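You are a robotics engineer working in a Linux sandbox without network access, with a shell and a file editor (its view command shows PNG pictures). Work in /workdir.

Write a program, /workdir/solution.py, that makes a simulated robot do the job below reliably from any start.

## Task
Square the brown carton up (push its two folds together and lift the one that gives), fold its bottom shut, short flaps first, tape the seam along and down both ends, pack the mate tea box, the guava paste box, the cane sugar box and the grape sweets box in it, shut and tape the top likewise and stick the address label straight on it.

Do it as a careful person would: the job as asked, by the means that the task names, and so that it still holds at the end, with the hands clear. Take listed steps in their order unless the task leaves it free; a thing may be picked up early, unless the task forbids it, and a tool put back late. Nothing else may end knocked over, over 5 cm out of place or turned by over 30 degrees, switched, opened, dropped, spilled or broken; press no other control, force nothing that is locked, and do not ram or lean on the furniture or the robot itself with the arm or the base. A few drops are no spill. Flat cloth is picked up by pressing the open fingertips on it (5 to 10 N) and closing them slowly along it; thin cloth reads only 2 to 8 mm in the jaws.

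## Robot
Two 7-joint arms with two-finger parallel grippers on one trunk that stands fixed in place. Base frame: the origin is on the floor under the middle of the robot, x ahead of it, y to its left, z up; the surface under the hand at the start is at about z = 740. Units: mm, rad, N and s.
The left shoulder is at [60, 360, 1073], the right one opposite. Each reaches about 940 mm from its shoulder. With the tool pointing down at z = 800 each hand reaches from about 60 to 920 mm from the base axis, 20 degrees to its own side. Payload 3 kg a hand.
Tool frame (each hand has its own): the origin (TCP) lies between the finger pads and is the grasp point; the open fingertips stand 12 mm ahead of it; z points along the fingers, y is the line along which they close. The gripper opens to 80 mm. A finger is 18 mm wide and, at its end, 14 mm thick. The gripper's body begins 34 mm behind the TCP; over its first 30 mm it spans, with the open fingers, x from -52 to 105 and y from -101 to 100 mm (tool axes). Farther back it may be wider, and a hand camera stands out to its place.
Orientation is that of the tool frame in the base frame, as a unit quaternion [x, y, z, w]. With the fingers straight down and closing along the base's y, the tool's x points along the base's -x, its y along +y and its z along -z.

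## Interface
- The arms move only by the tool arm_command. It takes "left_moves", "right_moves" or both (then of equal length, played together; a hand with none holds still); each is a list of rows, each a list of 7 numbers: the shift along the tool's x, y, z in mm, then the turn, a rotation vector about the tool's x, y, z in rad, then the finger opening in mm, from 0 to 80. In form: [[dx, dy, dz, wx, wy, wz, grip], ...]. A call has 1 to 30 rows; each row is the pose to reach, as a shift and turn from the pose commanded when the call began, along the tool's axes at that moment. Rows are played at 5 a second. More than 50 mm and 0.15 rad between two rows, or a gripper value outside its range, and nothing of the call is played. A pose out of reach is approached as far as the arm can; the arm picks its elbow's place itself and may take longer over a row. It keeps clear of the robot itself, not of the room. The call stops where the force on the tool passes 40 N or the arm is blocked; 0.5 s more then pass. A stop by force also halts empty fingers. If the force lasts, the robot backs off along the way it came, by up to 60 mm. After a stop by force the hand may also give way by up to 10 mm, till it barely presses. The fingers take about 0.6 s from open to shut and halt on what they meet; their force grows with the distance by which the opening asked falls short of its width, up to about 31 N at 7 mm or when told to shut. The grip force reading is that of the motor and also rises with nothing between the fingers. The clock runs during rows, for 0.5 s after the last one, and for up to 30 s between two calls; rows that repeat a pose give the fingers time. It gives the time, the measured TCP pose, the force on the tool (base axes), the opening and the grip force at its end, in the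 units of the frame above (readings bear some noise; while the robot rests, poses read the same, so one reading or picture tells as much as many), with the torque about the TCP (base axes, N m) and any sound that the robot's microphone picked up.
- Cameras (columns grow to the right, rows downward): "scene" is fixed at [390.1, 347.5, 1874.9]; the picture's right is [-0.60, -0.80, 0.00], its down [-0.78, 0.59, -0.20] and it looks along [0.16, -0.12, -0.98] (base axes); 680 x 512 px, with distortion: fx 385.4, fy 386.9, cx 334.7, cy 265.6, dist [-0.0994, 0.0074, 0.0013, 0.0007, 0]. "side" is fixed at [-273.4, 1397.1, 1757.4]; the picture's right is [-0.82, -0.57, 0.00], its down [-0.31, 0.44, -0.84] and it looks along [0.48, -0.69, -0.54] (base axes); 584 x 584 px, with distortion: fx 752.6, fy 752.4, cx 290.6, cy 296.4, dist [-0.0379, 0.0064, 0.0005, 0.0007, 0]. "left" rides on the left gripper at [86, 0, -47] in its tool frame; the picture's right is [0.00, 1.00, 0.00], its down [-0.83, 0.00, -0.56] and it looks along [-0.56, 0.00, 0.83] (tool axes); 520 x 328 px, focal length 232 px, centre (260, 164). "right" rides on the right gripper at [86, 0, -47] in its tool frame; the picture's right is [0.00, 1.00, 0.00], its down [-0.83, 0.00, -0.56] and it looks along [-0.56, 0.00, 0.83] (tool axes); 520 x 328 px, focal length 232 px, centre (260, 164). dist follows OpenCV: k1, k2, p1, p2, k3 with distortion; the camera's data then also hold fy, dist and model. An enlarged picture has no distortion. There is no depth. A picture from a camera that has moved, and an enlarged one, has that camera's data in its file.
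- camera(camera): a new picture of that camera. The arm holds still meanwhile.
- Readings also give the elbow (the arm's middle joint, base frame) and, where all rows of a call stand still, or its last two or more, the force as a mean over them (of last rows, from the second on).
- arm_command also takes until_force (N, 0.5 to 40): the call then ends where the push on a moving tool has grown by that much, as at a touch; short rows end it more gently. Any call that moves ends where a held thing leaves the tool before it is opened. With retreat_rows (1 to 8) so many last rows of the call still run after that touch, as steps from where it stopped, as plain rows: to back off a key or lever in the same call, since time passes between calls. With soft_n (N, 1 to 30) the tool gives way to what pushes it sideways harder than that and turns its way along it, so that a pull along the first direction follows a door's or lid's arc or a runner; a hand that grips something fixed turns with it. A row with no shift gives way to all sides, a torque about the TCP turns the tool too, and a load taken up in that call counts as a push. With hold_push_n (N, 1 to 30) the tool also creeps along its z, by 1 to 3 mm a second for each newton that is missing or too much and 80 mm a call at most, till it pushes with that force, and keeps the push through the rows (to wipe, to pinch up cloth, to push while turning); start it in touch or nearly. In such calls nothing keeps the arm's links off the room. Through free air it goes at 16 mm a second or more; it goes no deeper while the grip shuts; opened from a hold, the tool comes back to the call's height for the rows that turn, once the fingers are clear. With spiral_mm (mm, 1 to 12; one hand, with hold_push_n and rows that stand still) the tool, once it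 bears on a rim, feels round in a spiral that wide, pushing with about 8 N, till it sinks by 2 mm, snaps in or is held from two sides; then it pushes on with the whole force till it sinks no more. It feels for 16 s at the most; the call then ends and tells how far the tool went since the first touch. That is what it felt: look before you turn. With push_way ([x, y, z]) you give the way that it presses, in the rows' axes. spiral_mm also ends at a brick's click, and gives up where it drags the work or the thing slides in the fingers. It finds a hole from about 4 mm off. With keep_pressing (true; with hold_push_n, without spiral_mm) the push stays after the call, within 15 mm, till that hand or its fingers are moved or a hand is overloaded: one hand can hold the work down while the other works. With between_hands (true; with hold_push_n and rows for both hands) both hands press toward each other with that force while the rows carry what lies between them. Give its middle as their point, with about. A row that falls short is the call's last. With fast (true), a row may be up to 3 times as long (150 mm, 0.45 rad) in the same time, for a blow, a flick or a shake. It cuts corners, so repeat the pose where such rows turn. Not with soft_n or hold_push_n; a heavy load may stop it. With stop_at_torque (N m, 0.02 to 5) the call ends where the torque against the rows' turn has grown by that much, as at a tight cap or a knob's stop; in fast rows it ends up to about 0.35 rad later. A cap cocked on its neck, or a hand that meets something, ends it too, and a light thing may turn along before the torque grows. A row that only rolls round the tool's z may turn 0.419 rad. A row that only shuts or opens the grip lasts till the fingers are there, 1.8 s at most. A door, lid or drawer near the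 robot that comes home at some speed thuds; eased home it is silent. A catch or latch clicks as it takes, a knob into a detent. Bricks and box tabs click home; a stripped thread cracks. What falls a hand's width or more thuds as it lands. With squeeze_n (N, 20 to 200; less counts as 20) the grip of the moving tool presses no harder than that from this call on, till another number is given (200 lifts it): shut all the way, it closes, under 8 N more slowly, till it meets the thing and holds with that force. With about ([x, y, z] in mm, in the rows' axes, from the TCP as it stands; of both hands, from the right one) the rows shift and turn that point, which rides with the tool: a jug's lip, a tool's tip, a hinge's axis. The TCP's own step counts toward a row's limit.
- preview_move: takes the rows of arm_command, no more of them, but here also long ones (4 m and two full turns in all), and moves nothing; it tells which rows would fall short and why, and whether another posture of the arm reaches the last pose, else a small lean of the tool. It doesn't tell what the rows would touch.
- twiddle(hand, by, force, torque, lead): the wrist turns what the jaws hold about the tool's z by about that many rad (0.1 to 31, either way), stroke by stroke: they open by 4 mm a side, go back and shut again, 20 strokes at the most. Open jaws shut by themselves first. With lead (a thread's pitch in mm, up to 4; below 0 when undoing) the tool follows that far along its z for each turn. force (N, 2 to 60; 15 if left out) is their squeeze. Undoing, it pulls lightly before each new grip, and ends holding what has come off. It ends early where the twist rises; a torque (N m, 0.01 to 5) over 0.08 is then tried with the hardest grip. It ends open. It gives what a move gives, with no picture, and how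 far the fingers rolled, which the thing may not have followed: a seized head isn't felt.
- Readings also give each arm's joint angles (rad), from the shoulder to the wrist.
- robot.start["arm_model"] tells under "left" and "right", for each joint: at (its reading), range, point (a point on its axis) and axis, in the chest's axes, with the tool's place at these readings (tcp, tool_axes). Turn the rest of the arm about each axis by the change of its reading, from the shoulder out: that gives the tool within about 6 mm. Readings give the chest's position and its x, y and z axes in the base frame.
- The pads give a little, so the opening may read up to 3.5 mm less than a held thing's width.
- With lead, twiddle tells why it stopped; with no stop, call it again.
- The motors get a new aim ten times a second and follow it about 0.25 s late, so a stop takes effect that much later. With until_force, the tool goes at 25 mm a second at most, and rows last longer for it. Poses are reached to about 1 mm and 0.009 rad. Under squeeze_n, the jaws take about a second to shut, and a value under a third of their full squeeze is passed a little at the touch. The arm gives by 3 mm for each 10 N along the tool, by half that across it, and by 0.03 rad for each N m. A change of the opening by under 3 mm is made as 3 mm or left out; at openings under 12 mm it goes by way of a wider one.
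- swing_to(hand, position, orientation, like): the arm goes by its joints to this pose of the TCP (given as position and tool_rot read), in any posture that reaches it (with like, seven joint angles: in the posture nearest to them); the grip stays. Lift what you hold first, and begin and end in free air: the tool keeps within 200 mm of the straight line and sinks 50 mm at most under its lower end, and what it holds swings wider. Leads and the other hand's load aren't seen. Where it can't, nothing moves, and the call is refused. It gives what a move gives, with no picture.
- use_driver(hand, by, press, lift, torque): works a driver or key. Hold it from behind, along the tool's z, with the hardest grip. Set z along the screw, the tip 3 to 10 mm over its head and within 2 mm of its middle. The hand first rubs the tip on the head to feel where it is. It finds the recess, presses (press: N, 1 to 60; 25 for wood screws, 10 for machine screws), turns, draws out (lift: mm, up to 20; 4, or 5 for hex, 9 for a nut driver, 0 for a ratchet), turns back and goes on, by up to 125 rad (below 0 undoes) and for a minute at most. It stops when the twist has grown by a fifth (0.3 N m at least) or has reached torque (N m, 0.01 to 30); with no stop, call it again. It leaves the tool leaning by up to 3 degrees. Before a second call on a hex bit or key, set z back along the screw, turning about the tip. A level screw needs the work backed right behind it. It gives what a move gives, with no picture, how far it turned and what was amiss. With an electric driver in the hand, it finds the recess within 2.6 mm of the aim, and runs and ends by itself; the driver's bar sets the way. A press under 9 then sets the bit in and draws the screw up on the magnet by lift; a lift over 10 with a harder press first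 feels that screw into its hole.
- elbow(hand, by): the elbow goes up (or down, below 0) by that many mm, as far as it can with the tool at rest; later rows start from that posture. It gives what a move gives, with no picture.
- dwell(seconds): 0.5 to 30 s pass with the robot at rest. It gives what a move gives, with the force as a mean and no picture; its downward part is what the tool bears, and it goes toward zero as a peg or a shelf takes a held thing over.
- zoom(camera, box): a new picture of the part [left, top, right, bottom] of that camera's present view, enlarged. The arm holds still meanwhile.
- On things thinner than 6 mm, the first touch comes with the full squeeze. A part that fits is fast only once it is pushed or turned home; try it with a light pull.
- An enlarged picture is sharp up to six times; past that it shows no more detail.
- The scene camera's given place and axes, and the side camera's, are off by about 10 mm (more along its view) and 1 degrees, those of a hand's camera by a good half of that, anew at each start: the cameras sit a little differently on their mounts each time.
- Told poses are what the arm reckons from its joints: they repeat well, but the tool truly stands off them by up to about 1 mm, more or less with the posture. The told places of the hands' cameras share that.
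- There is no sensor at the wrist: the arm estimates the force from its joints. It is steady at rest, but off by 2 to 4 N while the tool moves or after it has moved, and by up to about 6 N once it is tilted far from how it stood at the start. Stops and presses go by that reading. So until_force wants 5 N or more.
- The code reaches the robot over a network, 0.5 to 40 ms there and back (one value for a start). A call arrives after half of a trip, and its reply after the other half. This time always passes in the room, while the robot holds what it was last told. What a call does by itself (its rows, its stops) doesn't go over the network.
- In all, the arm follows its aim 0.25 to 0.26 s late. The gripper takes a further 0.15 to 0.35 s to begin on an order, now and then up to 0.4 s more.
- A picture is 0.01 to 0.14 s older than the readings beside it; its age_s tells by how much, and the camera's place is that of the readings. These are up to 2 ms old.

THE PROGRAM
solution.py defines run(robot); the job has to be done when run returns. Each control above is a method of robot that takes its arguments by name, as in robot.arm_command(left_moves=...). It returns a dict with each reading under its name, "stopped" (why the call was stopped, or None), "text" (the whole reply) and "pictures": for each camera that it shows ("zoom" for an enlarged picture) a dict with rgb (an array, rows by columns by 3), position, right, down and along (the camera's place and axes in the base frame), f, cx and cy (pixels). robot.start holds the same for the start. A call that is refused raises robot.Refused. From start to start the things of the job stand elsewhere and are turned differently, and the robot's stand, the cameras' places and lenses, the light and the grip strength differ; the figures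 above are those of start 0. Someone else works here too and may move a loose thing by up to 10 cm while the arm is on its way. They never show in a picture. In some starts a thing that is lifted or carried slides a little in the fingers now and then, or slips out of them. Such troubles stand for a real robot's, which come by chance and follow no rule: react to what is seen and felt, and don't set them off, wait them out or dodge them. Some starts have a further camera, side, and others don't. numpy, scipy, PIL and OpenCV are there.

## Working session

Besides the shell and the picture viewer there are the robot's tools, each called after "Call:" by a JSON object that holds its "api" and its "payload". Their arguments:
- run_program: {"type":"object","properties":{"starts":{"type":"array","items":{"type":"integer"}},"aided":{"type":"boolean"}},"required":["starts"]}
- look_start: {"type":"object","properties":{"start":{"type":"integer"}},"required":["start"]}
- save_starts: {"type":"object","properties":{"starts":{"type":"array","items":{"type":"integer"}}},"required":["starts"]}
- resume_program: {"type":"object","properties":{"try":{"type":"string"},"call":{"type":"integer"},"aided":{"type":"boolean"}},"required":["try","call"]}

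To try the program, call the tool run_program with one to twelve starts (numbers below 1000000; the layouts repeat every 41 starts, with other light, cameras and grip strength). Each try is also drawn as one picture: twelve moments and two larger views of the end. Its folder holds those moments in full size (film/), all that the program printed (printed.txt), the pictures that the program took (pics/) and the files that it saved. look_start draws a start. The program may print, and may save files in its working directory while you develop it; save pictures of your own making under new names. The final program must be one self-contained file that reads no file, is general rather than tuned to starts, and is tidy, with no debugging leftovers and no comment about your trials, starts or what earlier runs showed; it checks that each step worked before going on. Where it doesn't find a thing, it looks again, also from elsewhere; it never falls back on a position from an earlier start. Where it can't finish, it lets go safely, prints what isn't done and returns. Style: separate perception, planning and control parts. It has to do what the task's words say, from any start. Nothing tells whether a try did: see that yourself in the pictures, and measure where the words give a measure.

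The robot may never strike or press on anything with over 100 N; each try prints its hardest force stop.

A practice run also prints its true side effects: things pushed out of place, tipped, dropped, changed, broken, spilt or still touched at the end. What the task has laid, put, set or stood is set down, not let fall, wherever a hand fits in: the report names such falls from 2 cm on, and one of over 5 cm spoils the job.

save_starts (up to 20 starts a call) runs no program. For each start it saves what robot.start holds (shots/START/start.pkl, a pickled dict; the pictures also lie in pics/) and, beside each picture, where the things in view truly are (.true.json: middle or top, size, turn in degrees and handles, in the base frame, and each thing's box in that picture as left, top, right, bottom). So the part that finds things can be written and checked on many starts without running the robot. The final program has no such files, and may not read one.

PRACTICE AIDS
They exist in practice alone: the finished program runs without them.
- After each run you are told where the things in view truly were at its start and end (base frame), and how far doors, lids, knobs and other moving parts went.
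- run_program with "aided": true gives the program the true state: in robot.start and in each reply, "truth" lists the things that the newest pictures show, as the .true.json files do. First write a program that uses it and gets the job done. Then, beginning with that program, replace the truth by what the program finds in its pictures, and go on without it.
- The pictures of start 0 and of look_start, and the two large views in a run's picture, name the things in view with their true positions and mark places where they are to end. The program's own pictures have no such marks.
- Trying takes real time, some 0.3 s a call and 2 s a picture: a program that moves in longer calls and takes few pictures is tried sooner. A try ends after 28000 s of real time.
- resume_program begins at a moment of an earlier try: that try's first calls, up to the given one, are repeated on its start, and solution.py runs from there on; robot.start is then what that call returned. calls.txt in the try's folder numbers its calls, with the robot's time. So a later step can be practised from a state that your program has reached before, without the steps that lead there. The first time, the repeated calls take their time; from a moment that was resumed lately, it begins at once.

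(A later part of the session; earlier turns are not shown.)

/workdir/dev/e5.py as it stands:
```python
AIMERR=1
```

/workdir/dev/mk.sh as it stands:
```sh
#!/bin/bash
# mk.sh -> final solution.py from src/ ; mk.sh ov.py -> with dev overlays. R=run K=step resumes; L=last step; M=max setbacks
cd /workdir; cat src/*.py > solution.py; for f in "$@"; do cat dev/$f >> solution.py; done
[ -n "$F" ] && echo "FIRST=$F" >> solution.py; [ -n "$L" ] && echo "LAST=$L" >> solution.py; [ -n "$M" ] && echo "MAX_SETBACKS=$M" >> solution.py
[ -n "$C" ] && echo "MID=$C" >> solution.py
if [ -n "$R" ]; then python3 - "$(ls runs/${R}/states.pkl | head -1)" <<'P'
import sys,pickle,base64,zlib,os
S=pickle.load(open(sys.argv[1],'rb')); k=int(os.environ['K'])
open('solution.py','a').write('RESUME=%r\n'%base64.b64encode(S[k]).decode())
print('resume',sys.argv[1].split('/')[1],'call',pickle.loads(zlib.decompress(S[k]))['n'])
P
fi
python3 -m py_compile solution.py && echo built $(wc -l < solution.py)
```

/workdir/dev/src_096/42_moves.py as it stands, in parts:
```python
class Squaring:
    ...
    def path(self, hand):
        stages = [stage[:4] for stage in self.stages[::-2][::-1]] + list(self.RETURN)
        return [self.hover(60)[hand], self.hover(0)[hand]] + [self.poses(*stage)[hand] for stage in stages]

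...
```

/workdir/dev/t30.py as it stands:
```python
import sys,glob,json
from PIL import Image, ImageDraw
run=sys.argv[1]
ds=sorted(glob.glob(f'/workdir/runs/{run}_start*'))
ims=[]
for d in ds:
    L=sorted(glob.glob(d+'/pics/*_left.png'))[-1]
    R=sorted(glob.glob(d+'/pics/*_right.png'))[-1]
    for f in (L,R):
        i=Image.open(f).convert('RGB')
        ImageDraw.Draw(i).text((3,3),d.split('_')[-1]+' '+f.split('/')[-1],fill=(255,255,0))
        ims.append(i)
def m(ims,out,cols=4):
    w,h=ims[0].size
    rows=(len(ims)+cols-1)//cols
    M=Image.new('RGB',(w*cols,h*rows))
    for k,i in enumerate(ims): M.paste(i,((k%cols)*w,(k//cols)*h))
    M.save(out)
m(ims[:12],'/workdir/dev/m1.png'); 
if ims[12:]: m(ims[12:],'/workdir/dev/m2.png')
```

View /workdir/dev/m.png

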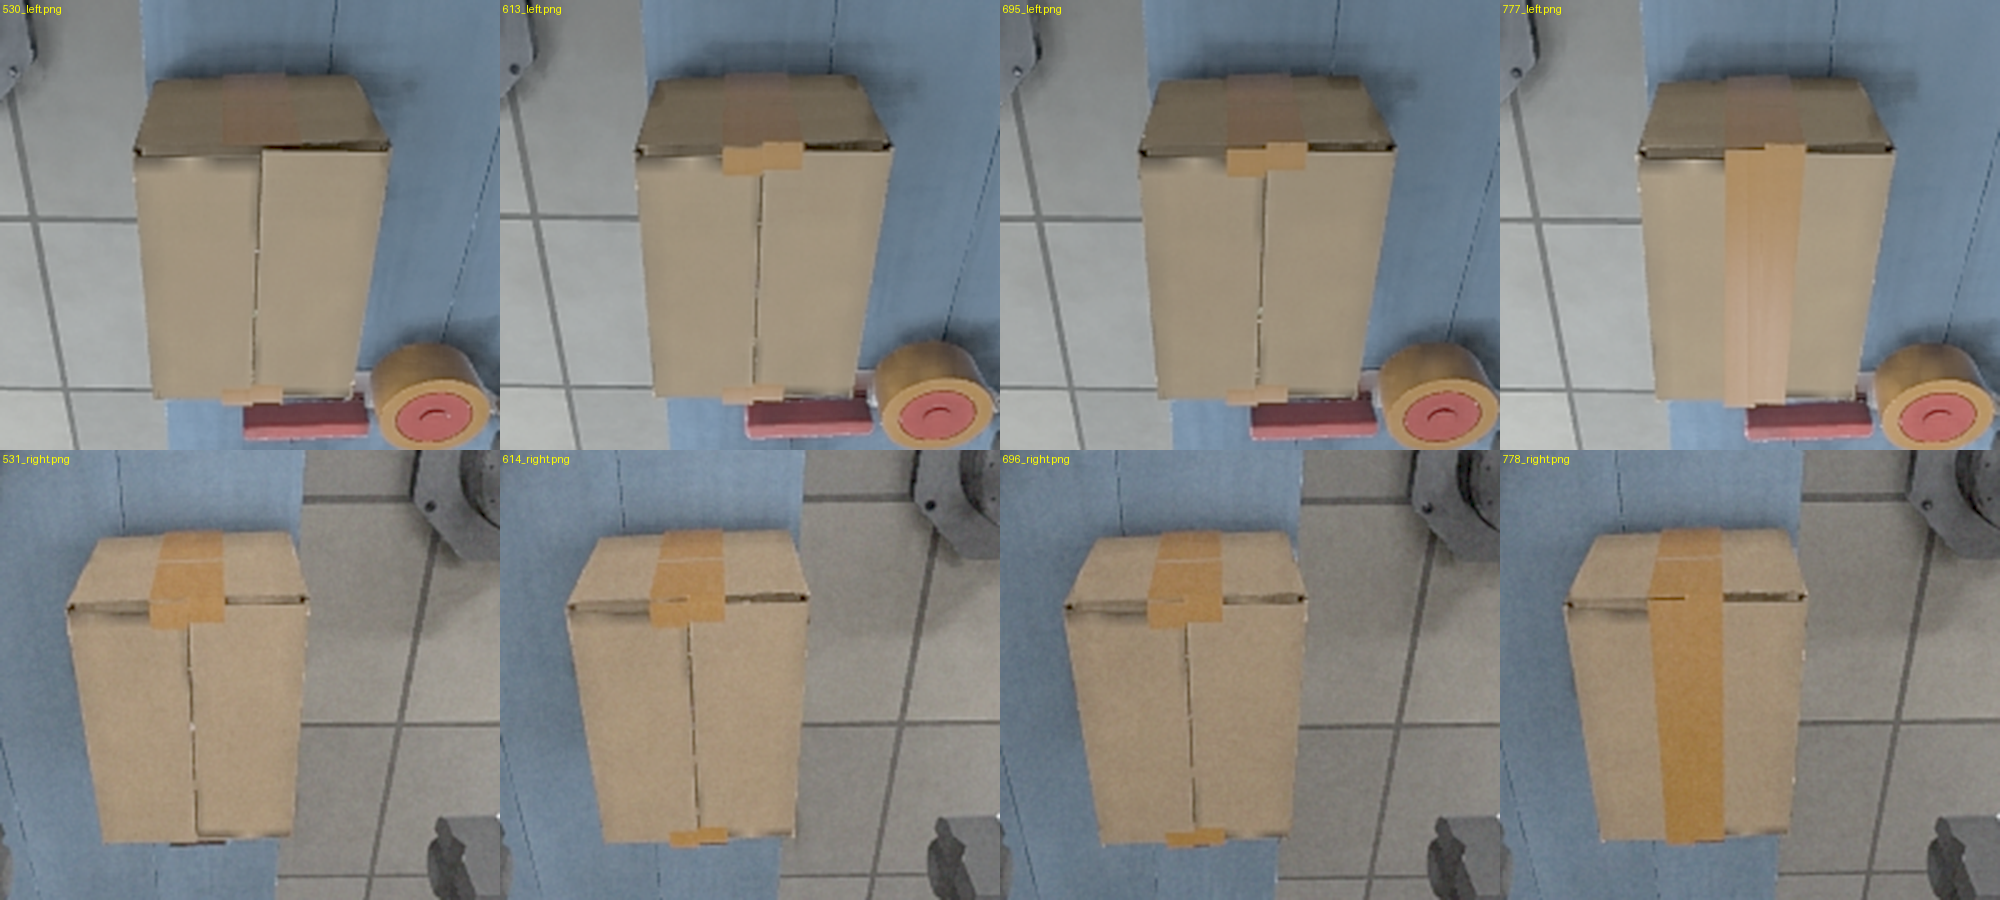

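```bash
cd /workdir; L=14 M=3 dev/mk.sh ov.py e5.py
```

```text
built 2593
```

Call:
{"api": "run_program", "payload": {"starts": [1024], "aided": true}}

```text
start 1024: the program ran to its end; ended at 761 s after 484 calls; force stops 0; side effects: none; picture: runs/098_start1024/film.png
truly, at the start (base frame, mm): brown carton middle [725.0, 105.0, 742.0], turned -90.0 degrees; mate tea box middle [672.0, 318.0, 759.0], turned 41.0 degrees; brown carton inside top [670.0, 105.0, 818.0], turned -90.0 degrees; guava paste box middle [687.0, 416.0, 757.0], turned 1.0 degrees; cane sugar box middle [794.0, 282.0, 755.0], turned 112.0 degrees; grape sweets box middle [824.0, 442.0, 756.0], turned -100.0 degrees; address label middle [644.0, -431.0, 815.0], turned -100.0 degrees; brown carton back bottom flap middle [626.0, -45.0, 751.0], turned to 0.0 degrees (shut 90.0, open 0.0); brown carton back wall middle [725.0, -45.0, 751.0], turned to 178.0 degrees (shut 90.0, open 0.0); red tape gun middle [783.0, -218.0, 769.0], turned 5.0 degrees; table football ball middle [709.0, 539.0, 763.0], turned -172.0 degrees; small wooden dish middle [711.0, 544.0, 754.0], turned -86.0 degrees; label feeder middle [669.0, -435.0, 777.0], turned -100.0 degrees; brown carton left bottom flap middle [630.0, 140.0, 748.0], turned to 0.0 degrees (shut 90.0, open 0.0); brown carton back top flap middle [824.0, -45.0, 751.0], turned to 0.0 degrees (shut 90.0, open 0.0); brown carton front bottom flap middle [626.0, 105.0, 742.0], turned to 0.0 degrees (shut 90.0, open 0.0)
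truly, at the end (base frame, mm): brown carton middle [712.0, 28.0, 802.0], turned -89.0 degrees; mate tea box middle [630.0, -52.0, 766.0], turned 178.0 degrees; brown carton inside top [635.0, 27.0, 748.0], turned -89.0 degrees; guava paste box middle [625.0, 37.0, 762.0], turned 180.0 degrees; cane sugar box middle [623.0, 25.0, 794.0], turned 1.0 degrees; grape sweets box middle [626.0, 24.0, 825.0], turned 0.0 degrees; address label middle [644.0, -431.0, 815.0], turned -100.0 degrees; label feeder middle [669.0, -435.0, 777.0], turned -100.0 degrees
truly, parts that move: brown carton back bottom flap turns from 90 (shut) to 0 (open) degrees: 0 at the start, -2.4 to 90.4 on the way, 90 at the end; brown carton back wall turns from 90 (shut) to 0 (open) degrees: 178 at the start, 45 to 178 on the way, 90.4 at the end; brown carton left bottom flap turns from 90 (shut) to 0 (open) degrees: 0 at the start, 0 to 150.6 on the way, 89.7 at the end; brown carton back top flap turns from 90 (shut) to 0 (open) degrees: 0 at the start, -92.4 to 90.9 on the way, 90.8 at the end; brown carton front bottom flap turns from 90 (shut) to 0 (open) degrees: 0 at the start, 0 to 90.6 on the way, 90 at the end; brown carton left wall turns from 90 (shut) to 0 (open) degrees: 2 at the start, 2 to 135 on the way, 89.6 at the end; brown carton right bottom flap turns from 90 (shut) to 0 (open) degrees: -0 at the start, -0 to 152.6 on the way, 89.9 at the end; brown carton right wall turns from 90 (shut) to 0 (open) degrees: 2 at the start, 2 to 135 on the way, 89.6 at the end
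Done.
```

```bash
cd /workdir; grep -A1 -E "lay_tape/roll|catches/roll|SETBACK|lay_tape/raise_elbow|is_taped|seat|tape/hold_carton" runs/098_start1024/log.txt | grep -v '^--' | sed -E 's/\| C\[([^]]*)\] (y[-0-9]+) t90 w[0-9]+ /|/; s/ q\[[^]]*\]//; s/ (bb|fb|lb|rb)=[0-9]+//g' | grep -v "cam \|travel" | cut -c1-175 | head -130
```

```text
   is_taped -> False
#120 169s tape/hold_carton L[639  96 957] F[-0.8 -0.6 12.6] w71 |bb=84 
#121 171s tape/hold_carton L[640  96 953] F[-3.4  1.6 19.2] w70 |bb=90 
   seat [0. 0. 0.] 3.0
   angle right end 48 of [48.3 42.9 37.4 32. ]
#141 200s catches/roll R[ 629 -255  986] F[-1.1  3.8 -3.1] w22 |bb=90  GUN droop 0 dx 0 dz 2 f21
      off [-0.4  0.3 -0.3] [-0.3 -0.   0.1]
   seat [0. 0. 0.] 2.9
#143 202s catches/roll R[ 630 -240  986] F[-1.7 -2.8 -4.9] w24 |bb=90  GUN droop -0 dx 2 dz 2 f21 heard: rip
      off [ 0.2 -2.5 -0.3] [-0.9 -0.2 -0.1]
#144 204s catches/roll R[ 629 -236 1022] F[-0.9  0.6 -6.3] w24 |bb=90  GUN droop 1 dx 3 dz 2 f21 heard: rip
      off [-0.5 -1.3 -0.7] [-0.8 -0.1 -0.1]
#145 205s catches/roll R[ 630 -248 1025] F[-0.8  2.9 -5.9] w22 |bb=90  GUN droop 0 dx 3 dz 2 f21
      off [-0.1  0.3  0.4] [ 0.1 -0.2  0. ]
#146 210s lay_tape/roll R[ 631 -196 1096] F[-1.5  2.8 -4.4] w22 |bb=90  GUN droop -0 dx 3 dz 3 f21
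#147 214s lay_tape/roll R[ 632 -123 1129] F[-1.   3.8 -5.3] w22 |bb=90  GUN droop 0 dx 3 dz 3 f21
      off [-0.6 -0.5  0.6] [ 0.3 -0.2 -0.2]
#148 216s lay_tape/roll R[ 633 -108 1129] F[-2.5  1.7  9.4] w22 |bb=90  GUN droop 0 dx 3 dz 2 f21 heard: rip
      off [ 0.5 -0.8  6. ] [ 0.8 -0.2 -0.1]
#149 218s lay_tape/roll R[ 634  -61 1125] F[-1.2  1.8  7.5] w22 |bb=90  GUN droop 0 dx 3 dz 2 f21 heard: rip
      off [ 0.2 -0.7  6.1] [ 0.7 -0.6 -0.3]
#154 225s lay_tape/raise_elbow elbow R[ 634  -61 1124] F[-0.4  4.   4.8] w22 |bb=90  GUN droop -0 dx 3 dz 2 f21 right hand out of reach, approached as far as the arm can: row 
#155 229s lay_tape/roll R[ 636   17 1131] F[-0.3  1.8  8.2] w22 |bb=90  GUN droop -0 dx 3 dz 3 f21 heard: rip, rip
      off [ 0.6 -1.6  6.5] [ 0.3 -0.5  0.1]
#156 231s lay_tape/roll R[ 637   84 1132] F[1.3 3.1 9.9] w22 |bb=90  GUN droop -1 dx 2 dz 2 f20 heard: rip
      off [ 0.6 -0.8  6.5] [-0.2 -0.4 -0.2]
#157 234s lay_tape/roll R[ 638  165 1129] F[-0.7  2.   7.5] w22 |bb=90  GUN droop -0 dx 3 dz 3 f21 heard: rip, rip
      off [-0.1 -0.2  6.1] [-0.6 -0.3  0.1]
#158 238s lay_tape/roll R[ 640  258 1084] F[-0.6  3.9 -1.2] w22 |bb=90  GUN droop -1 dx 3 dz 2 f20
#159 243s lay_tape/roll R[ 642  322 1022] F[-0.3  2.5 -3.8] w22 |bb=90  GUN droop -1 dx 2 dz 3 f22
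      off [0.2 0.  0.4] [-0.1 -0.1 -0. ]
#161 245s lay_tape/roll R[641 330 986] F[-1.3  4.1 -5.7] w22 |bb=90  GUN droop -1 dx 3 dz 2 f22
      off [-0.1 -0.3  0.4] [-0.   0.  -0.2]
#165 253s lay_tape/hold_carton L[637  31 953] F[-0.5  1.1 -0.3] w72 |bb=90  GUN droop -1 dx 3 dz 2 f21
#166 255s lay_tape/hold_carton L[638  31 951] F[-1.7  3.5  8. ] w72 |bb=90  GUN droop -1 dx 3 dz 2 f21
   seat [0. 0. 0.] 4.8
#168 257s lay_tape/roll R[640 317 987] F[-1.1 10.6 -3.8] w23 |bb=90  GUN droop -1 dx 2 dz 3 f21 heard: rip
      off [-1.6  2.2  0.6] [ 0.8  0.  -0.1]
#169 258s lay_tape/roll R[640 317 954] F[-1.1  9.9 -4.2] w24 |bb=90  GUN droop -1 dx 2 dz 2 f21 heard: rip
      off [-1.7  1.9  1.6] [ 0.8  0.  -0.1]
#170 260s lay_tape/roll R[641 327 961] F[-0.9  2.4 -4.7] w24 |bb=90  GUN droop -1 dx 3 dz 3 f21
      off [-0.4 -0.8  0.5] [ 0.   0.2 -0.2]
#175 273s lay_tape/roll R[ 636   60 1186] F[-0.9  3.2 -5.7] w22 |bb=90  GUN droop -1 dx 3 dz 2 f21 heard: snap
      off [ 0.2 -0.6  0.3] [-0. -0.  0.]
   seat [0. 0. 0.] 5.8
#178 278s put_gun_back/bring R[ 727 -212 1085] F[ 0.2  2.6 -6.8] w22 |bb=90  GUN droop -1 dx 3 dz 3 f21
   is_taped -> True
== 5 putting the tape gun back (after call 189)
   is_taped -> False
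#412 631s tape/hold_carton L[636  94 883] F[-0.2  2.4 10. ] w71 |bb=90 bt=86 ft=85 lt=92 rt=92 
#413 632s tape/hold_carton L[636  94 879] F[-0.9  1.7 16.3] w70 |bb=90 bt=90 ft=90 lt=92 rt=92 
   seat [0. 0. 0.] 3.8
   angle right end 48 of [48.3 42.9 37.4 32. ]
#433 661s catches/roll R[ 635 -257  912] F[-0.6  4.3 -4.9] w22 |bb=90 bt=90 ft=90 lt=92 rt=92  GUN droop 0 dx 3 dz 3 f21
      off [-0.6 -0.5 -0.3] [-0.1  0.   0.1]
   seat [0. 0. 0.] 3.8
#435 663s catches/roll R[ 635 -242  912] F[-1.3 -1.8 -4.4] w24 |bb=90 bt=90 ft=90 lt=92 rt=92  GUN droop 0 dx 5 dz 2 f21 heard: rip, snap, rip
      off [-0.4 -3.2  0.1] [-1.2  0.1 -0.3]
#436 665s catches/roll R[ 634 -238  948] F[ 0.3 -0.3 -4.8] w24 |bb=90 bt=90 ft=90 lt=92 rt=92  GUN droop -0 dx 5 dz 3 f21 heard: snap, rip
      off [-0.6 -2.9 -0.3] [-1.   0.1 -0.1]
#437 667s catches/roll R[ 634 -250  950] F[-0.3  3.1 -5.7] w23 |bb=90 bt=90 ft=90 lt=92 rt=92  GUN droop 0 dx 6 dz 3 f21
      off [-0.6 -0.6  0. ] [-0.2  0.1  0. ]
#438 670s lay_tape/roll R[ 634 -198 1022] F[-0.5  2.1 -4.6] w22 |bb=90 bt=90 ft=90 lt=92 rt=92  GUN droop -0 dx 7 dz 2 f21 heard: rip
#439 674s lay_tape/roll R[ 632 -123 1055] F[-0.8  3.5 -0.3] w22 |bb=90 bt=90 ft=90 lt=92 rt=92  GUN droop -0 dx 7 dz 3 f21
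      off [-1.3  0.5  0.5] [ 0.7 -0.2 -0.1]
#440 676s lay_tape/roll R[ 635 -110 1055] F[-1.   1.8 14.1] w23 |bb=90 bt=91 ft=91 lt=97 rt=98  GUN droop -1 dx 6 dz 3 f21
      off [ 1.1 -1.5  6.6] [ 1.1 -0.8 -0.1]
#441 678s lay_tape/roll R[ 633  -62 1049] F[-0.4  2.9  5.8] w23 |bb=90 bt=91 ft=91 lt=97 rt=99  GUN droop -1 dx 6 dz 3 f21 heard: rip, rip
      off [ 0.1 -0.7  4. ] [ 1.  -0.3 -0.1]
#446 686s lay_tape/raise_elbow elbow R[ 633  -62 1047] F[-0.9  4.2  4.2] w24 |bb=90 bt=91 ft=91 lt=97 rt=99  GUN droop -1 dx 6 dz 2 f21 right hand out of reach, approached as 
#447 689s lay_tape/roll R[ 633   16 1056] F[-1.1  1.5  9.5] w24 |bb=90 bt=91 ft=91 lt=97 rt=99  GUN droop -1 dx 6 dz 2 f21 heard: rip, rip
      off [ 1.2 -1.7  5.8] [ 1.1 -0.4 -0.1]
#448 692s lay_tape/roll R[ 632   82 1059] F[ 0.7  2.7 11.4] w22 |bb=90 bt=91 ft=91 lt=97 rt=99  GUN droop -2 dx 4 dz 2 f21 heard: rip
      off [ 1.  -1.2  7.8] [ 0.2 -0.7 -0.2]
#449 695s lay_tape/roll R[ 631  163 1054] F[-1.6  3.5  8.1] w23 |bb=90 bt=91 ft=91 lt=97 rt=99  GUN droop -1 dx 4 dz 3 f21 heard: rip
      off [ 0.8 -1.5  4.6] [-0.5 -0.5 -0.1]
#450 699s lay_tape/roll R[ 629  257 1009] F[0.1 3.6 0.7] w22 |bb=90 bt=91 ft=91 lt=97 rt=99  GUN droop -3 dx 3 dz 3 f21 heard: rip
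#451 703s lay_tape/roll R[628 321 947] F[-2.2  4.  -4. ] w22 |bb=90 bt=91 ft=91 lt=97 rt=99  GUN droop -3 dx 4 dz 2 f21
      off [-0.4 -0.3 -0.9] [-0.  -0.3  0.1]
#453 705s lay_tape/roll R[628 330 908] F[-1.   3.3 -3.9] w22 |bb=90 bt=91 ft=91 lt=97 rt=99  GUN droop -3 dx 4 dz 2 f21
      off [-0.3 -0.4 -0.4] [ 0.3 -0.1 -0.1]
#457 713s lay_tape/hold_carton L[635  30 879] F[-2.5  1.1 -0.3] w72 |bb=90 bt=91 ft=91 lt=97 rt=99  GUN droop -3 dx 4 dz 3 f21
#458 714s lay_tape/hold_carton L[636  30 877] F[-4.4  3.   9. ] w71 |bb=90 bt=91 ft=91 lt=97 rt=99  GUN droop -3 dx 4 dz 3 f21
   seat [0. 0. 0.] 7.1
#460 716s lay_tape/roll R[627 318 910] F[-1.2  9.5 -4.5] w24 |bb=90 bt=91 ft=91 lt=97 rt=99  GUN droop -2 dx 4 dz 3 f21 heard: rip
      off [-2.1  2.4  0.8] [0.4 0.  0.1]
#461 718s lay_tape/roll R[628 317 876] F[-1.5 11.2 -3.5] w24 |bb=90 bt=91 ft=91 lt=97 rt=99  GUN droop -3 dx 4 dz 3 f21 heard: rip, snap, rip
      off [-1.2  1.7  0.9] [ 0.5 -0.  -0. ]
#462 719s lay_tape/roll R[628 328 883] F[-1.2  4.1 -4.2] w24 |bb=90 bt=91 ft=91 lt=97 rt=99  GUN droop -3 dx 4 dz 2 f21
      off [-0.3 -0.5 -0.7] [-0.2 -0.2  0.2]
#467 732s lay_tape/roll R[ 631   60 1111] F[-1.1  3.9 -4.6] w22 |bb=90 bt=91 ft=91 lt=97 rt=98  GUN droop -3 dx 4 dz 3 f21 heard: snap
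      off [-0.4  0.  -0.2] [-0.1 -0.1 -0.2]
   seat [0. 0. 0.] 8.3
#470 737s put_gun_back/bring R[ 728 -212 1076] F[-1.2  0.4 -5.3] w22 |bb=90 bt=91 ft=91 lt=97 rt=98  GUN droop -3 dx 4 dz 3 f21
   is_taped -> True
```

```bash
cd /workdir; cat > dev/pic2call.py <<'E'
import sys,glob,os
d=sys.argv[1]
pics=[os.path.basename(f) for f in sorted(glob.glob(d+'/pics/*.png')) if not os.path.basename(f).startswith('000')]
calls=[l.split() for l in open(d+'/calls.txt') if l.split()[-1]=='camera']
print(len(pics),len(calls))
for p,c in zip(pics,calls):
    if int(sys.argv[2])<=int(p[:3])<=int(sys.argv[3]): print(p,c[0],c[1])
E
python3 dev/pic2call.py runs/097_start1024 440 540
```

```text
134 134
444_left.png 398 607.2
445_right.png 399 607.2
453_left.png 407 626.5
454_right.png 408 626.5
463_right.png 416 634.5
466_right.png 419 636.3
470_right.png 423 641.9
478_right.png 431 660.5
481_right.png 434 662.7
508_right.png 459 715.5
517_right.png 468 733.7
530_left.png 480 758.4
531_right.png 481 758.4
537_left.png 487 762.6
538_right.png 488 762.6
```

```bash
cd /workdir && cat dev/mk.sh && wc -l src/*.py && python3 dev/t30.py 097 && ls -la dev/m1.png dev/m2.png
```

```text
#!/bin/bash
# mk.sh -> final solution.py from src/ ; mk.sh ov.py -> with dev overlays. R=run K=step resumes; L=last step; M=max setbacks
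cd /workdir; cat src/*.py > solution.py; for f in "$@"; do cat dev/$f >> solution.py; done
[ -n "$F" ] && echo "FIRST=$F" >> solution.py; [ -n "$L" ] && echo "LAST=$L" >> solution.py; [ -n "$M" ] && echo "MAX_SETBACKS=$M" >> solution.py
[ -n "$C" ] && echo "MID=$C" >> solution.py
if [ -n "$R" ]; then python3 - "$(ls runs/${R}/states.pkl | head -1)" <<'P'
import sys,pickle,base64,zlib,os
S=pickle.load(open(sys.argv[1],'rb')); k=int(os.environ['K'])
open('solution.py','a').write('RESUME=%r\n'%base64.b64encode(S[k]).decode())
print('resume',sys.argv[1].split('/')[1],'call',pickle.loads(zlib.decompress(S[k]))['n'])
P
fi
python3 -m py_compile solution.py && echo built $(wc -l < solution.py)
    30 src/00_head.py
   107 src/10_geometry.py
   181 src/20_shapes.py
   269 src/30_perception.py
   216 src/32_finders.py
   173 src/40_planning.py
   484 src/42_moves.py
   152 src/50_control.py
   110 src/52_mover.py
   720 src/60_job.py
  2442 total
-rw-r--r-- 1 agent agent 2808885 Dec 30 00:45 dev/m1.png
-rw-r--r-- 1 agent agent 2865912 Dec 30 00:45 dev/m2.png
```

```bash
cd /workdir && sed -n 330,620p src/60_job.py
```

```text
        """A stop of one hand makes the other let up too; then the flaps have to be pressed down anew."""
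        along, lean, height = self.hold
        if self.arms.pose('left')[2, 3] > height + 1.5:
            self.arms.work({'left': raised(self.arms.aim['left'], 70)}, speed=60)
            self.hold_carton(along, lean)

    def release_carton(self):
        self.arms.work({'left': raised(self.arms.aim['left'], 70)}, speed=60)
        self.mover.park('left')

    def tip_over(self):
        if self.carton.standing:
            self.carry_between_hands(tipping_hands, *plan_tipping(self.carton))
            expect(not self.carton.standing, 'the carton is still upside down')

    def carry_between_hands(self, hands, frames, goal):
        """Take the carton through some frames; `hands` gives the hands' poses for a frame and a gap."""
        arms, start = self.arms, self.carton.frame
        path = [hands(pose, -6) for pose in frames]
        leaving = [hands(frames[-1], gap) for gap in (8, 40)]
        self.mover.travel(together([hands(start, 50)] + path[::3] + leaving[1:]), both(SQUEEZING_OPENING))
        self.eyes.confirm_carton(*HANDS)
        self.outcomes = [goal]
        with on_setback(self.mover.part):
            arms.move(hands(start, 6), speed=80)
            arms.work(hands(start, -6), speed=15, settle=1)
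            arms.work(together(path[:-1]), speed=70, spin=25)
            arms.work(path[-1], speed=20, spin=10, settle=1)
            arms.work(together(leaving), speed=50)
        self.eyes.see_carton(goal, self.carton)

    def spread(self):
        arms, carton = self.arms, self.carton
        bending = [spreading_poses(carton, angle) for angle in (0, 20, 40, 60, 80, 92)]
        ready = spreading_poses(carton, 0, 10)
        above = {hand: raised(pose, 50) for hand, pose in ready.items()}
        self.mover.travel(together([above] + bending[::2]), both(80))
        self.eyes.confirm_carton(*HANDS)
        self.outcomes = [replace(carton, flaps=(angle, angle, 0, 0)) for angle in (-52, -26)]
        arms.move(ready, speed=50)
        arms.work(together(bending))
        arms.wait(8)
        arms.work(together(bending[:1:-1] + [spreading_poses(carton, 30)]), speed=60)
        expect(max(self.eyes.see_carton(*self.outcomes).flaps[:2]) < -35, 'the flaps do not stay open')

    # ---- the tape

    def tape(self):
        if is_taped(self.eyes.views, self.carton):
            return
        self.straighten()
        if not can_tape(self.carton, self.mover.models['right']):
            self.slide_to(self.spot - (0, 0, 2))
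            expect(can_tape(self.carton, self.mover.models['right']), "the carton is out of the tape gun's reach")
        self.hold_carton(60, 25)
        self.eyes.see_carton(replace(self.carton, flaps=SHUT), hands=['right'])
        with on_setback(self.withdraw_gun):
            self.take_gun()
            self.lay_tape()
        self.put_gun_back()
        self.eyes.see_carton()
        expect(is_taped(self.eyes.views, self.carton), 'the tape does not run along the seam and down both ends')

    def tidy_gun(self):
        """See to it that the gun lies where it was first taken from."""
        def at_home():
            distance, angle = apart(self.eyes.see_thing('gun', 'right'), self.gun_home)
            return distance < 25 and angle < 12

        if self.gun_home is not None and not at_home():
            self.take_gun()
            self.put_gun_back()
            self.eyes.see_carton()
            expect(at_home(), 'the tape gun is not back in its place')
        self.gun_home = None

    def holds_gun(self):
        return self.gun_home is not None and self.arms.holds('right', GUN_HANDLE_WIDTH)

    def gun_seat(self):
        return find_gun_seat(*self.eyes.look('right'), self.arms.pose('right'))

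    def take_gun(self):
        arms, gun = self.arms, self.eyes.see_thing('gun', 'right')
        grasp = gun_grasp(gun, self.room, self.carton.shape())
        self.mover.travel({'right': [backed(grasp, 45), grasp] + lifting_path(gun)}, {'right': 50})
        self.eyes.confirm_thing('gun', 'right', 'red', gun_red_shape())
        expect(not arms.move({'right': grasp}, settle=1, until_force=15), 'the fingers do not get round the handle')
        arms.grip({'right': 0}, squeeze_n=200)
        self.gun_home = gun if self.gun_home is None else self.gun_home
        self.gun_pitch = self.gun_angle('pitch', lambda pitch: lifting_path(gun, pitch)[1:])
        arms.work({'right': lifting_path(gun, self.gun_pitch)}, speed=50, spin=15, settle=1)
        expect(self.holds_gun(), 'the tape gun is not in the hand')

    def gun_angle(self, kind, path_for):
        """The most suitable angle of the gun for which there is room and reach."""
        angles = gun_angles(kind, self.arms.strength('right'))
        for angle in angles[:-1]:
            points = hand_points(path_for(angle), GUN_HANDLE_WIDTH)
            if (min(self.room.clearance(points, ['gun']), points[:, 2].min() - TABLE) > 5
                    and self.arms.can_follow({'right': path_for(angle)})):
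                return angle
        return angles[-1]

    def put_gun_back(self):
        if not self.holds_gun():
            return
        arms, seat, gun = self.arms, self.gun_seat(), self.gun_home
        if seat[0, 3] > 0:
            gun, path = plan_gun_rest(gun, seat, self.room, self.carton, self.mover.models['right'])
        else:
            grasp = gun_grasp(gun, self.room, self.carton.shape())
            path = lowering_path(grasp, lifting_path(gun, self.gun_pitch, 5), seat)
        self.mover.bring('right', 'gun', inverse(GUN_GRIP @ seat), path, self.carton.shape())
        arms.work({'right': path[1:-1]}, speed=50, spin=15)
        arms.move({'right': raised(path[-1], -1)}, speed=20, spin=10, until_force=12)
        arms.grip({'right': 50}, settle=2)
        self.room.things['gun'] = gun
        arms.work({'right': backed(arms.aim['right'], 50)}, speed=80)

    def withdraw_gun(self):
        self.release_carton()
        if self.holds_gun():
            tool = self.arms.aim['right']
            outward = unit((carry(tool @ inverse(GUN_GRIP), GUN_ROLLER) - self.carton.frame[:3, 3]) * (0, 1, 1))
            self.arms.work({'right': [shifted(tool, 20 * outward), shifted(tool, 20 * outward + 60 * Z)]})

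    def lay_tape(self):
        """One strip: up the right end, along the seam and down the left end."""
        arms, carton, end = self.arms, self.carton, HALF_LONG
        lift = 0.0

        def checked_seat():
            found = self.gun_seat()
            expect(max(apart(found, np.eye(4))) < 8, 'the tape gun has shifted in the fingers')
            return found

        def poses(*stations):
            return [raised(taping_pose(carton, *station), lift) @ seat for station in stations]

        def roll(*stations, speed=30):
            arms.move({'right': poses(*stations)}, speed=speed, spin=30, settle=1)
            expect(arms.width('right') < GUN_HANDLE_WIDTH + 4.5, 'the tape gun has twisted in the fingers')

        def catches(slant, depth):
            arms.sounds.clear()
            roll((-end - 20, -45, slant), speed=50)
            checked_seat()
            roll((-end - 2 + depth, -45, slant), speed=15)
            roll((-end - 1 + depth, -35, slant), (-end + 1 + depth, -9, slant))
            roll((-end - 13, -7, slant))
            return any('rip' in sound for sound in arms.sounds)

        self.keep_hold()
        self.mover.height = carton.crease + 275
        self.mover.bring('right', 'gun', inverse(GUN_GRIP), taping_course(carton), carton.shape())
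        seat = checked_seat()
        slant = self.gun_angle('right end', lambda s: poses((-end - 20, -45, s), (-end, -45, s), (-end, -7, s)))
        expect(catches(slant, 0) or catches(slant, 5), 'the tape does not catch on the carton')
        self.keep_hold()
        roll((-end - 12, 11, slant / 2 + 9), (-end - 4, 17, 15), (-end + 8, 17, 5))
        free = arms.force('right')[2]
        roll((-end + 8, 8, 0), speed=15)
        lift = np.clip((arms.force('right')[2] - free - 16) / 3, -6, 8)
        roll((-end + 70, 8, 5))
        self.release_carton()
        arms.raise_elbow('right')           # a low elbow would run the wrist into its ends
        for along, slant in ((5, -5), (55, -10), (end - 9, -20)):
            roll((along, 8, slant), speed=35)
        roll((end - 6, 11, -45), (end - 4, 14, -60), (end + 10, 14, -68), (end + 16, 6, -75))
        lift = 0.0
        slant = self.gun_angle('left end', lambda s: poses((end + 17, -14, s), (end + 18, -48, s)))
        roll((end + 17, -14, slant))
        self.hold_carton(0, 0)
        checked_seat()
        roll((end + 2, -14, slant), speed=15)
        roll((end + 2, -48, slant))
        roll((end + 18, -48, slant + 3))
        self.release_carton()
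        roll((end + 30, -30, -60), (end + 30, 60, -50), (0, 70, -20), speed=80)

    # ---- the boxes

    def pack(self, name):
        """The first box goes to one end of the carton, the others are stacked in its middle."""
        first = name == next(iter(BOXES))
        self.straighten()
        fallen_in = name in self.lifted and shows_inside(self.eyes.see_inside(), name, self.carton)
        if not fallen_in:
            self.put_in(name, self.take_box(name), first)
        for _ in range(3):
            self.eyes.see_carton()
            views = self.eyes.see_inside()
            expect(shows_inside(views, name, self.carton), f'the {name} is not in the carton')
            box = find_box_inside(views, name, self.carton, self.stack) if first or fallen_in else None
            if box is None or not self.rearrange(name, box, first):
                break
        del self.room.things[name]
        if not first and (box is None or abs(box[1, 3]) < 45):
            self.stack += BOXES[name][1][2]

    def roll_for(self, first):
        """A box on the carton's floor is put down by a hand that is rolled toward the first box's end, or from it."""
        return self.first_end * (25 if first else -7 if self.stack == CARTON_FLOOR else 0)

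    def way_to_box(self, name):
        """A box that has fallen on its side, or lies where the hand has no room, is pushed first."""
        arms, room, arm = self.arms, self.room, self.mover.models['left']
        for _ in range(4):
            box = self.eyes.see_thing(name, 'left')
            path = lies_flat(box) and plan_box_pick(name, box, room, self.carton, arm, self.failed_grasps)
            if path:
                return path
            path = plan_box_push(name, room, self.carton, arm)
            self.mover.travel({'left': path}, {'left': 0}, self.carton.shape())
            expect(not arms.move({'left': path[1]}, until_force=8), f'the {name} is not where it was seen')
            arms.work({'left': path[2]}, speed=10, settle=1)
            arms.work({'left': path[3:]})
        raise Setback(f'there is no room to grasp the {name}')

    def take_box(self, name):
        arms, size = self.arms, BOXES[name][1]
        path = self.way_to_box(name)
        grasp = path[1]
        self.mover.travel({'left': path}, {'left': 80}, self.carton.shape())
        self.eyes.confirm_thing(name, 'left', 'other', [block(size)])
        with on_setback(self.failed_grasps.append, grasp):
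            expect(not arms.move({'left': grasp}, settle=1, until_force=15), f'the fingers do not get round the {name}')
        arms.grip_gently('left', size[1])
        with on_setback(arms.grip, {'left': 80}):
            expect(arms.holds('left', size[1]), f'the fingers have missed the {name}')
        self.lifted.add(name)
        self.box_home = name, grasp
        arms.work({'left': raised(grasp, 45)}, speed=60)
        expect(arms.holds('left', size[1]), f'the {name} has not come up with the hand')
        return grasp

    def put_in(self, name, grasp, first):
        arms, size = self.arms, BOXES[name][1]
        in_hand = box_in_hand(self.room.things[name], grasp)
        path = packing_path(self.carton, name, in_hand, self.roll_for(first), self.stack)
        self.mover.bring('left', name, in_hand, path, self.carton.shape())
        with on_setback(self.mover.retreat, 'left', path):
            if self.reach_down(path) and name not in self.balked:
                self.balked.add(name)
                raise Setback(f'the {name} meets something on its way down')
            top = carry(arms.pose('left') @ in_hand, corners(size))[:, 2].max()
            expect(top < self.carton.crease - 5, f'the {name} does not go down into the carton')
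            expect(arms.holds('left', size[1]), f'the {name} has left the hand')
        self.let_box_go(name, first)

    def let_box_go(self, name, first):
        arms = self.arms
        arms.grip({'left': BOXES[name][1][1] + 6})
        arms.work({'left': raised(arms.aim['left'], 40)})
        arms.resume_aim('left')
        if first:
            self.nudge(self.first_end)
        self.leave_carton()

    def put_box_back(self):
        name, grasp = self.box_home or (None, None)
        if name and self.arms.holds('left', BOXES[name][1][1]):
            self.mover.travel({'left': [raised(grasp, 25)]})
            self.arms.move({'left': raised(grasp, -1)}, until_force=8)
            self.arms.grip({'left': 80})

    def reach_down(self, path):
        """Go down into the carton till something is touched; returns whether that was before the last stretch."""
        self.arms.move({'left': path[1]})
        self.arms.raise_elbow('left')       # which keeps the wrist off the short flap
        early = self.arms.move({'left': path[2:4]}, speed=25, spin=18, until_force=8)
        if not early:
            self.arms.move({'left': path[4]}, speed=10, until_force=6)
        return early

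    def leave_carton(self):
        self.arms.work({'left': inside_pose(self.carton, 0, max(self.carton.crease, self.arms.aim['left'][2, 3]))})

    def nudge(self, end):
        """Slide a box on the carton's floor from beside the middle to the end."""
        arms, path = self.arms, nudging_path(self.carton, end)
        arms.work({'left': path[0]}, spin=25)
        arms.work({'left': path[1]}, opening={'left': 0}, settle=4)
        if not arms.move({'left': path[2:]}, speed=15, spin=15, until_force=10):
            for opening in (25, 45, 60, 70, 40):
                arms.grip({'left': opening}, settle=0)

    def rearrange(self, name, box, first):
        """Shift a box, given in the carton's frame, to where the short flaps pass it; False if it stays."""
        arms, size, y = self.arms, BOXES[name][1], box[1, 3]
```

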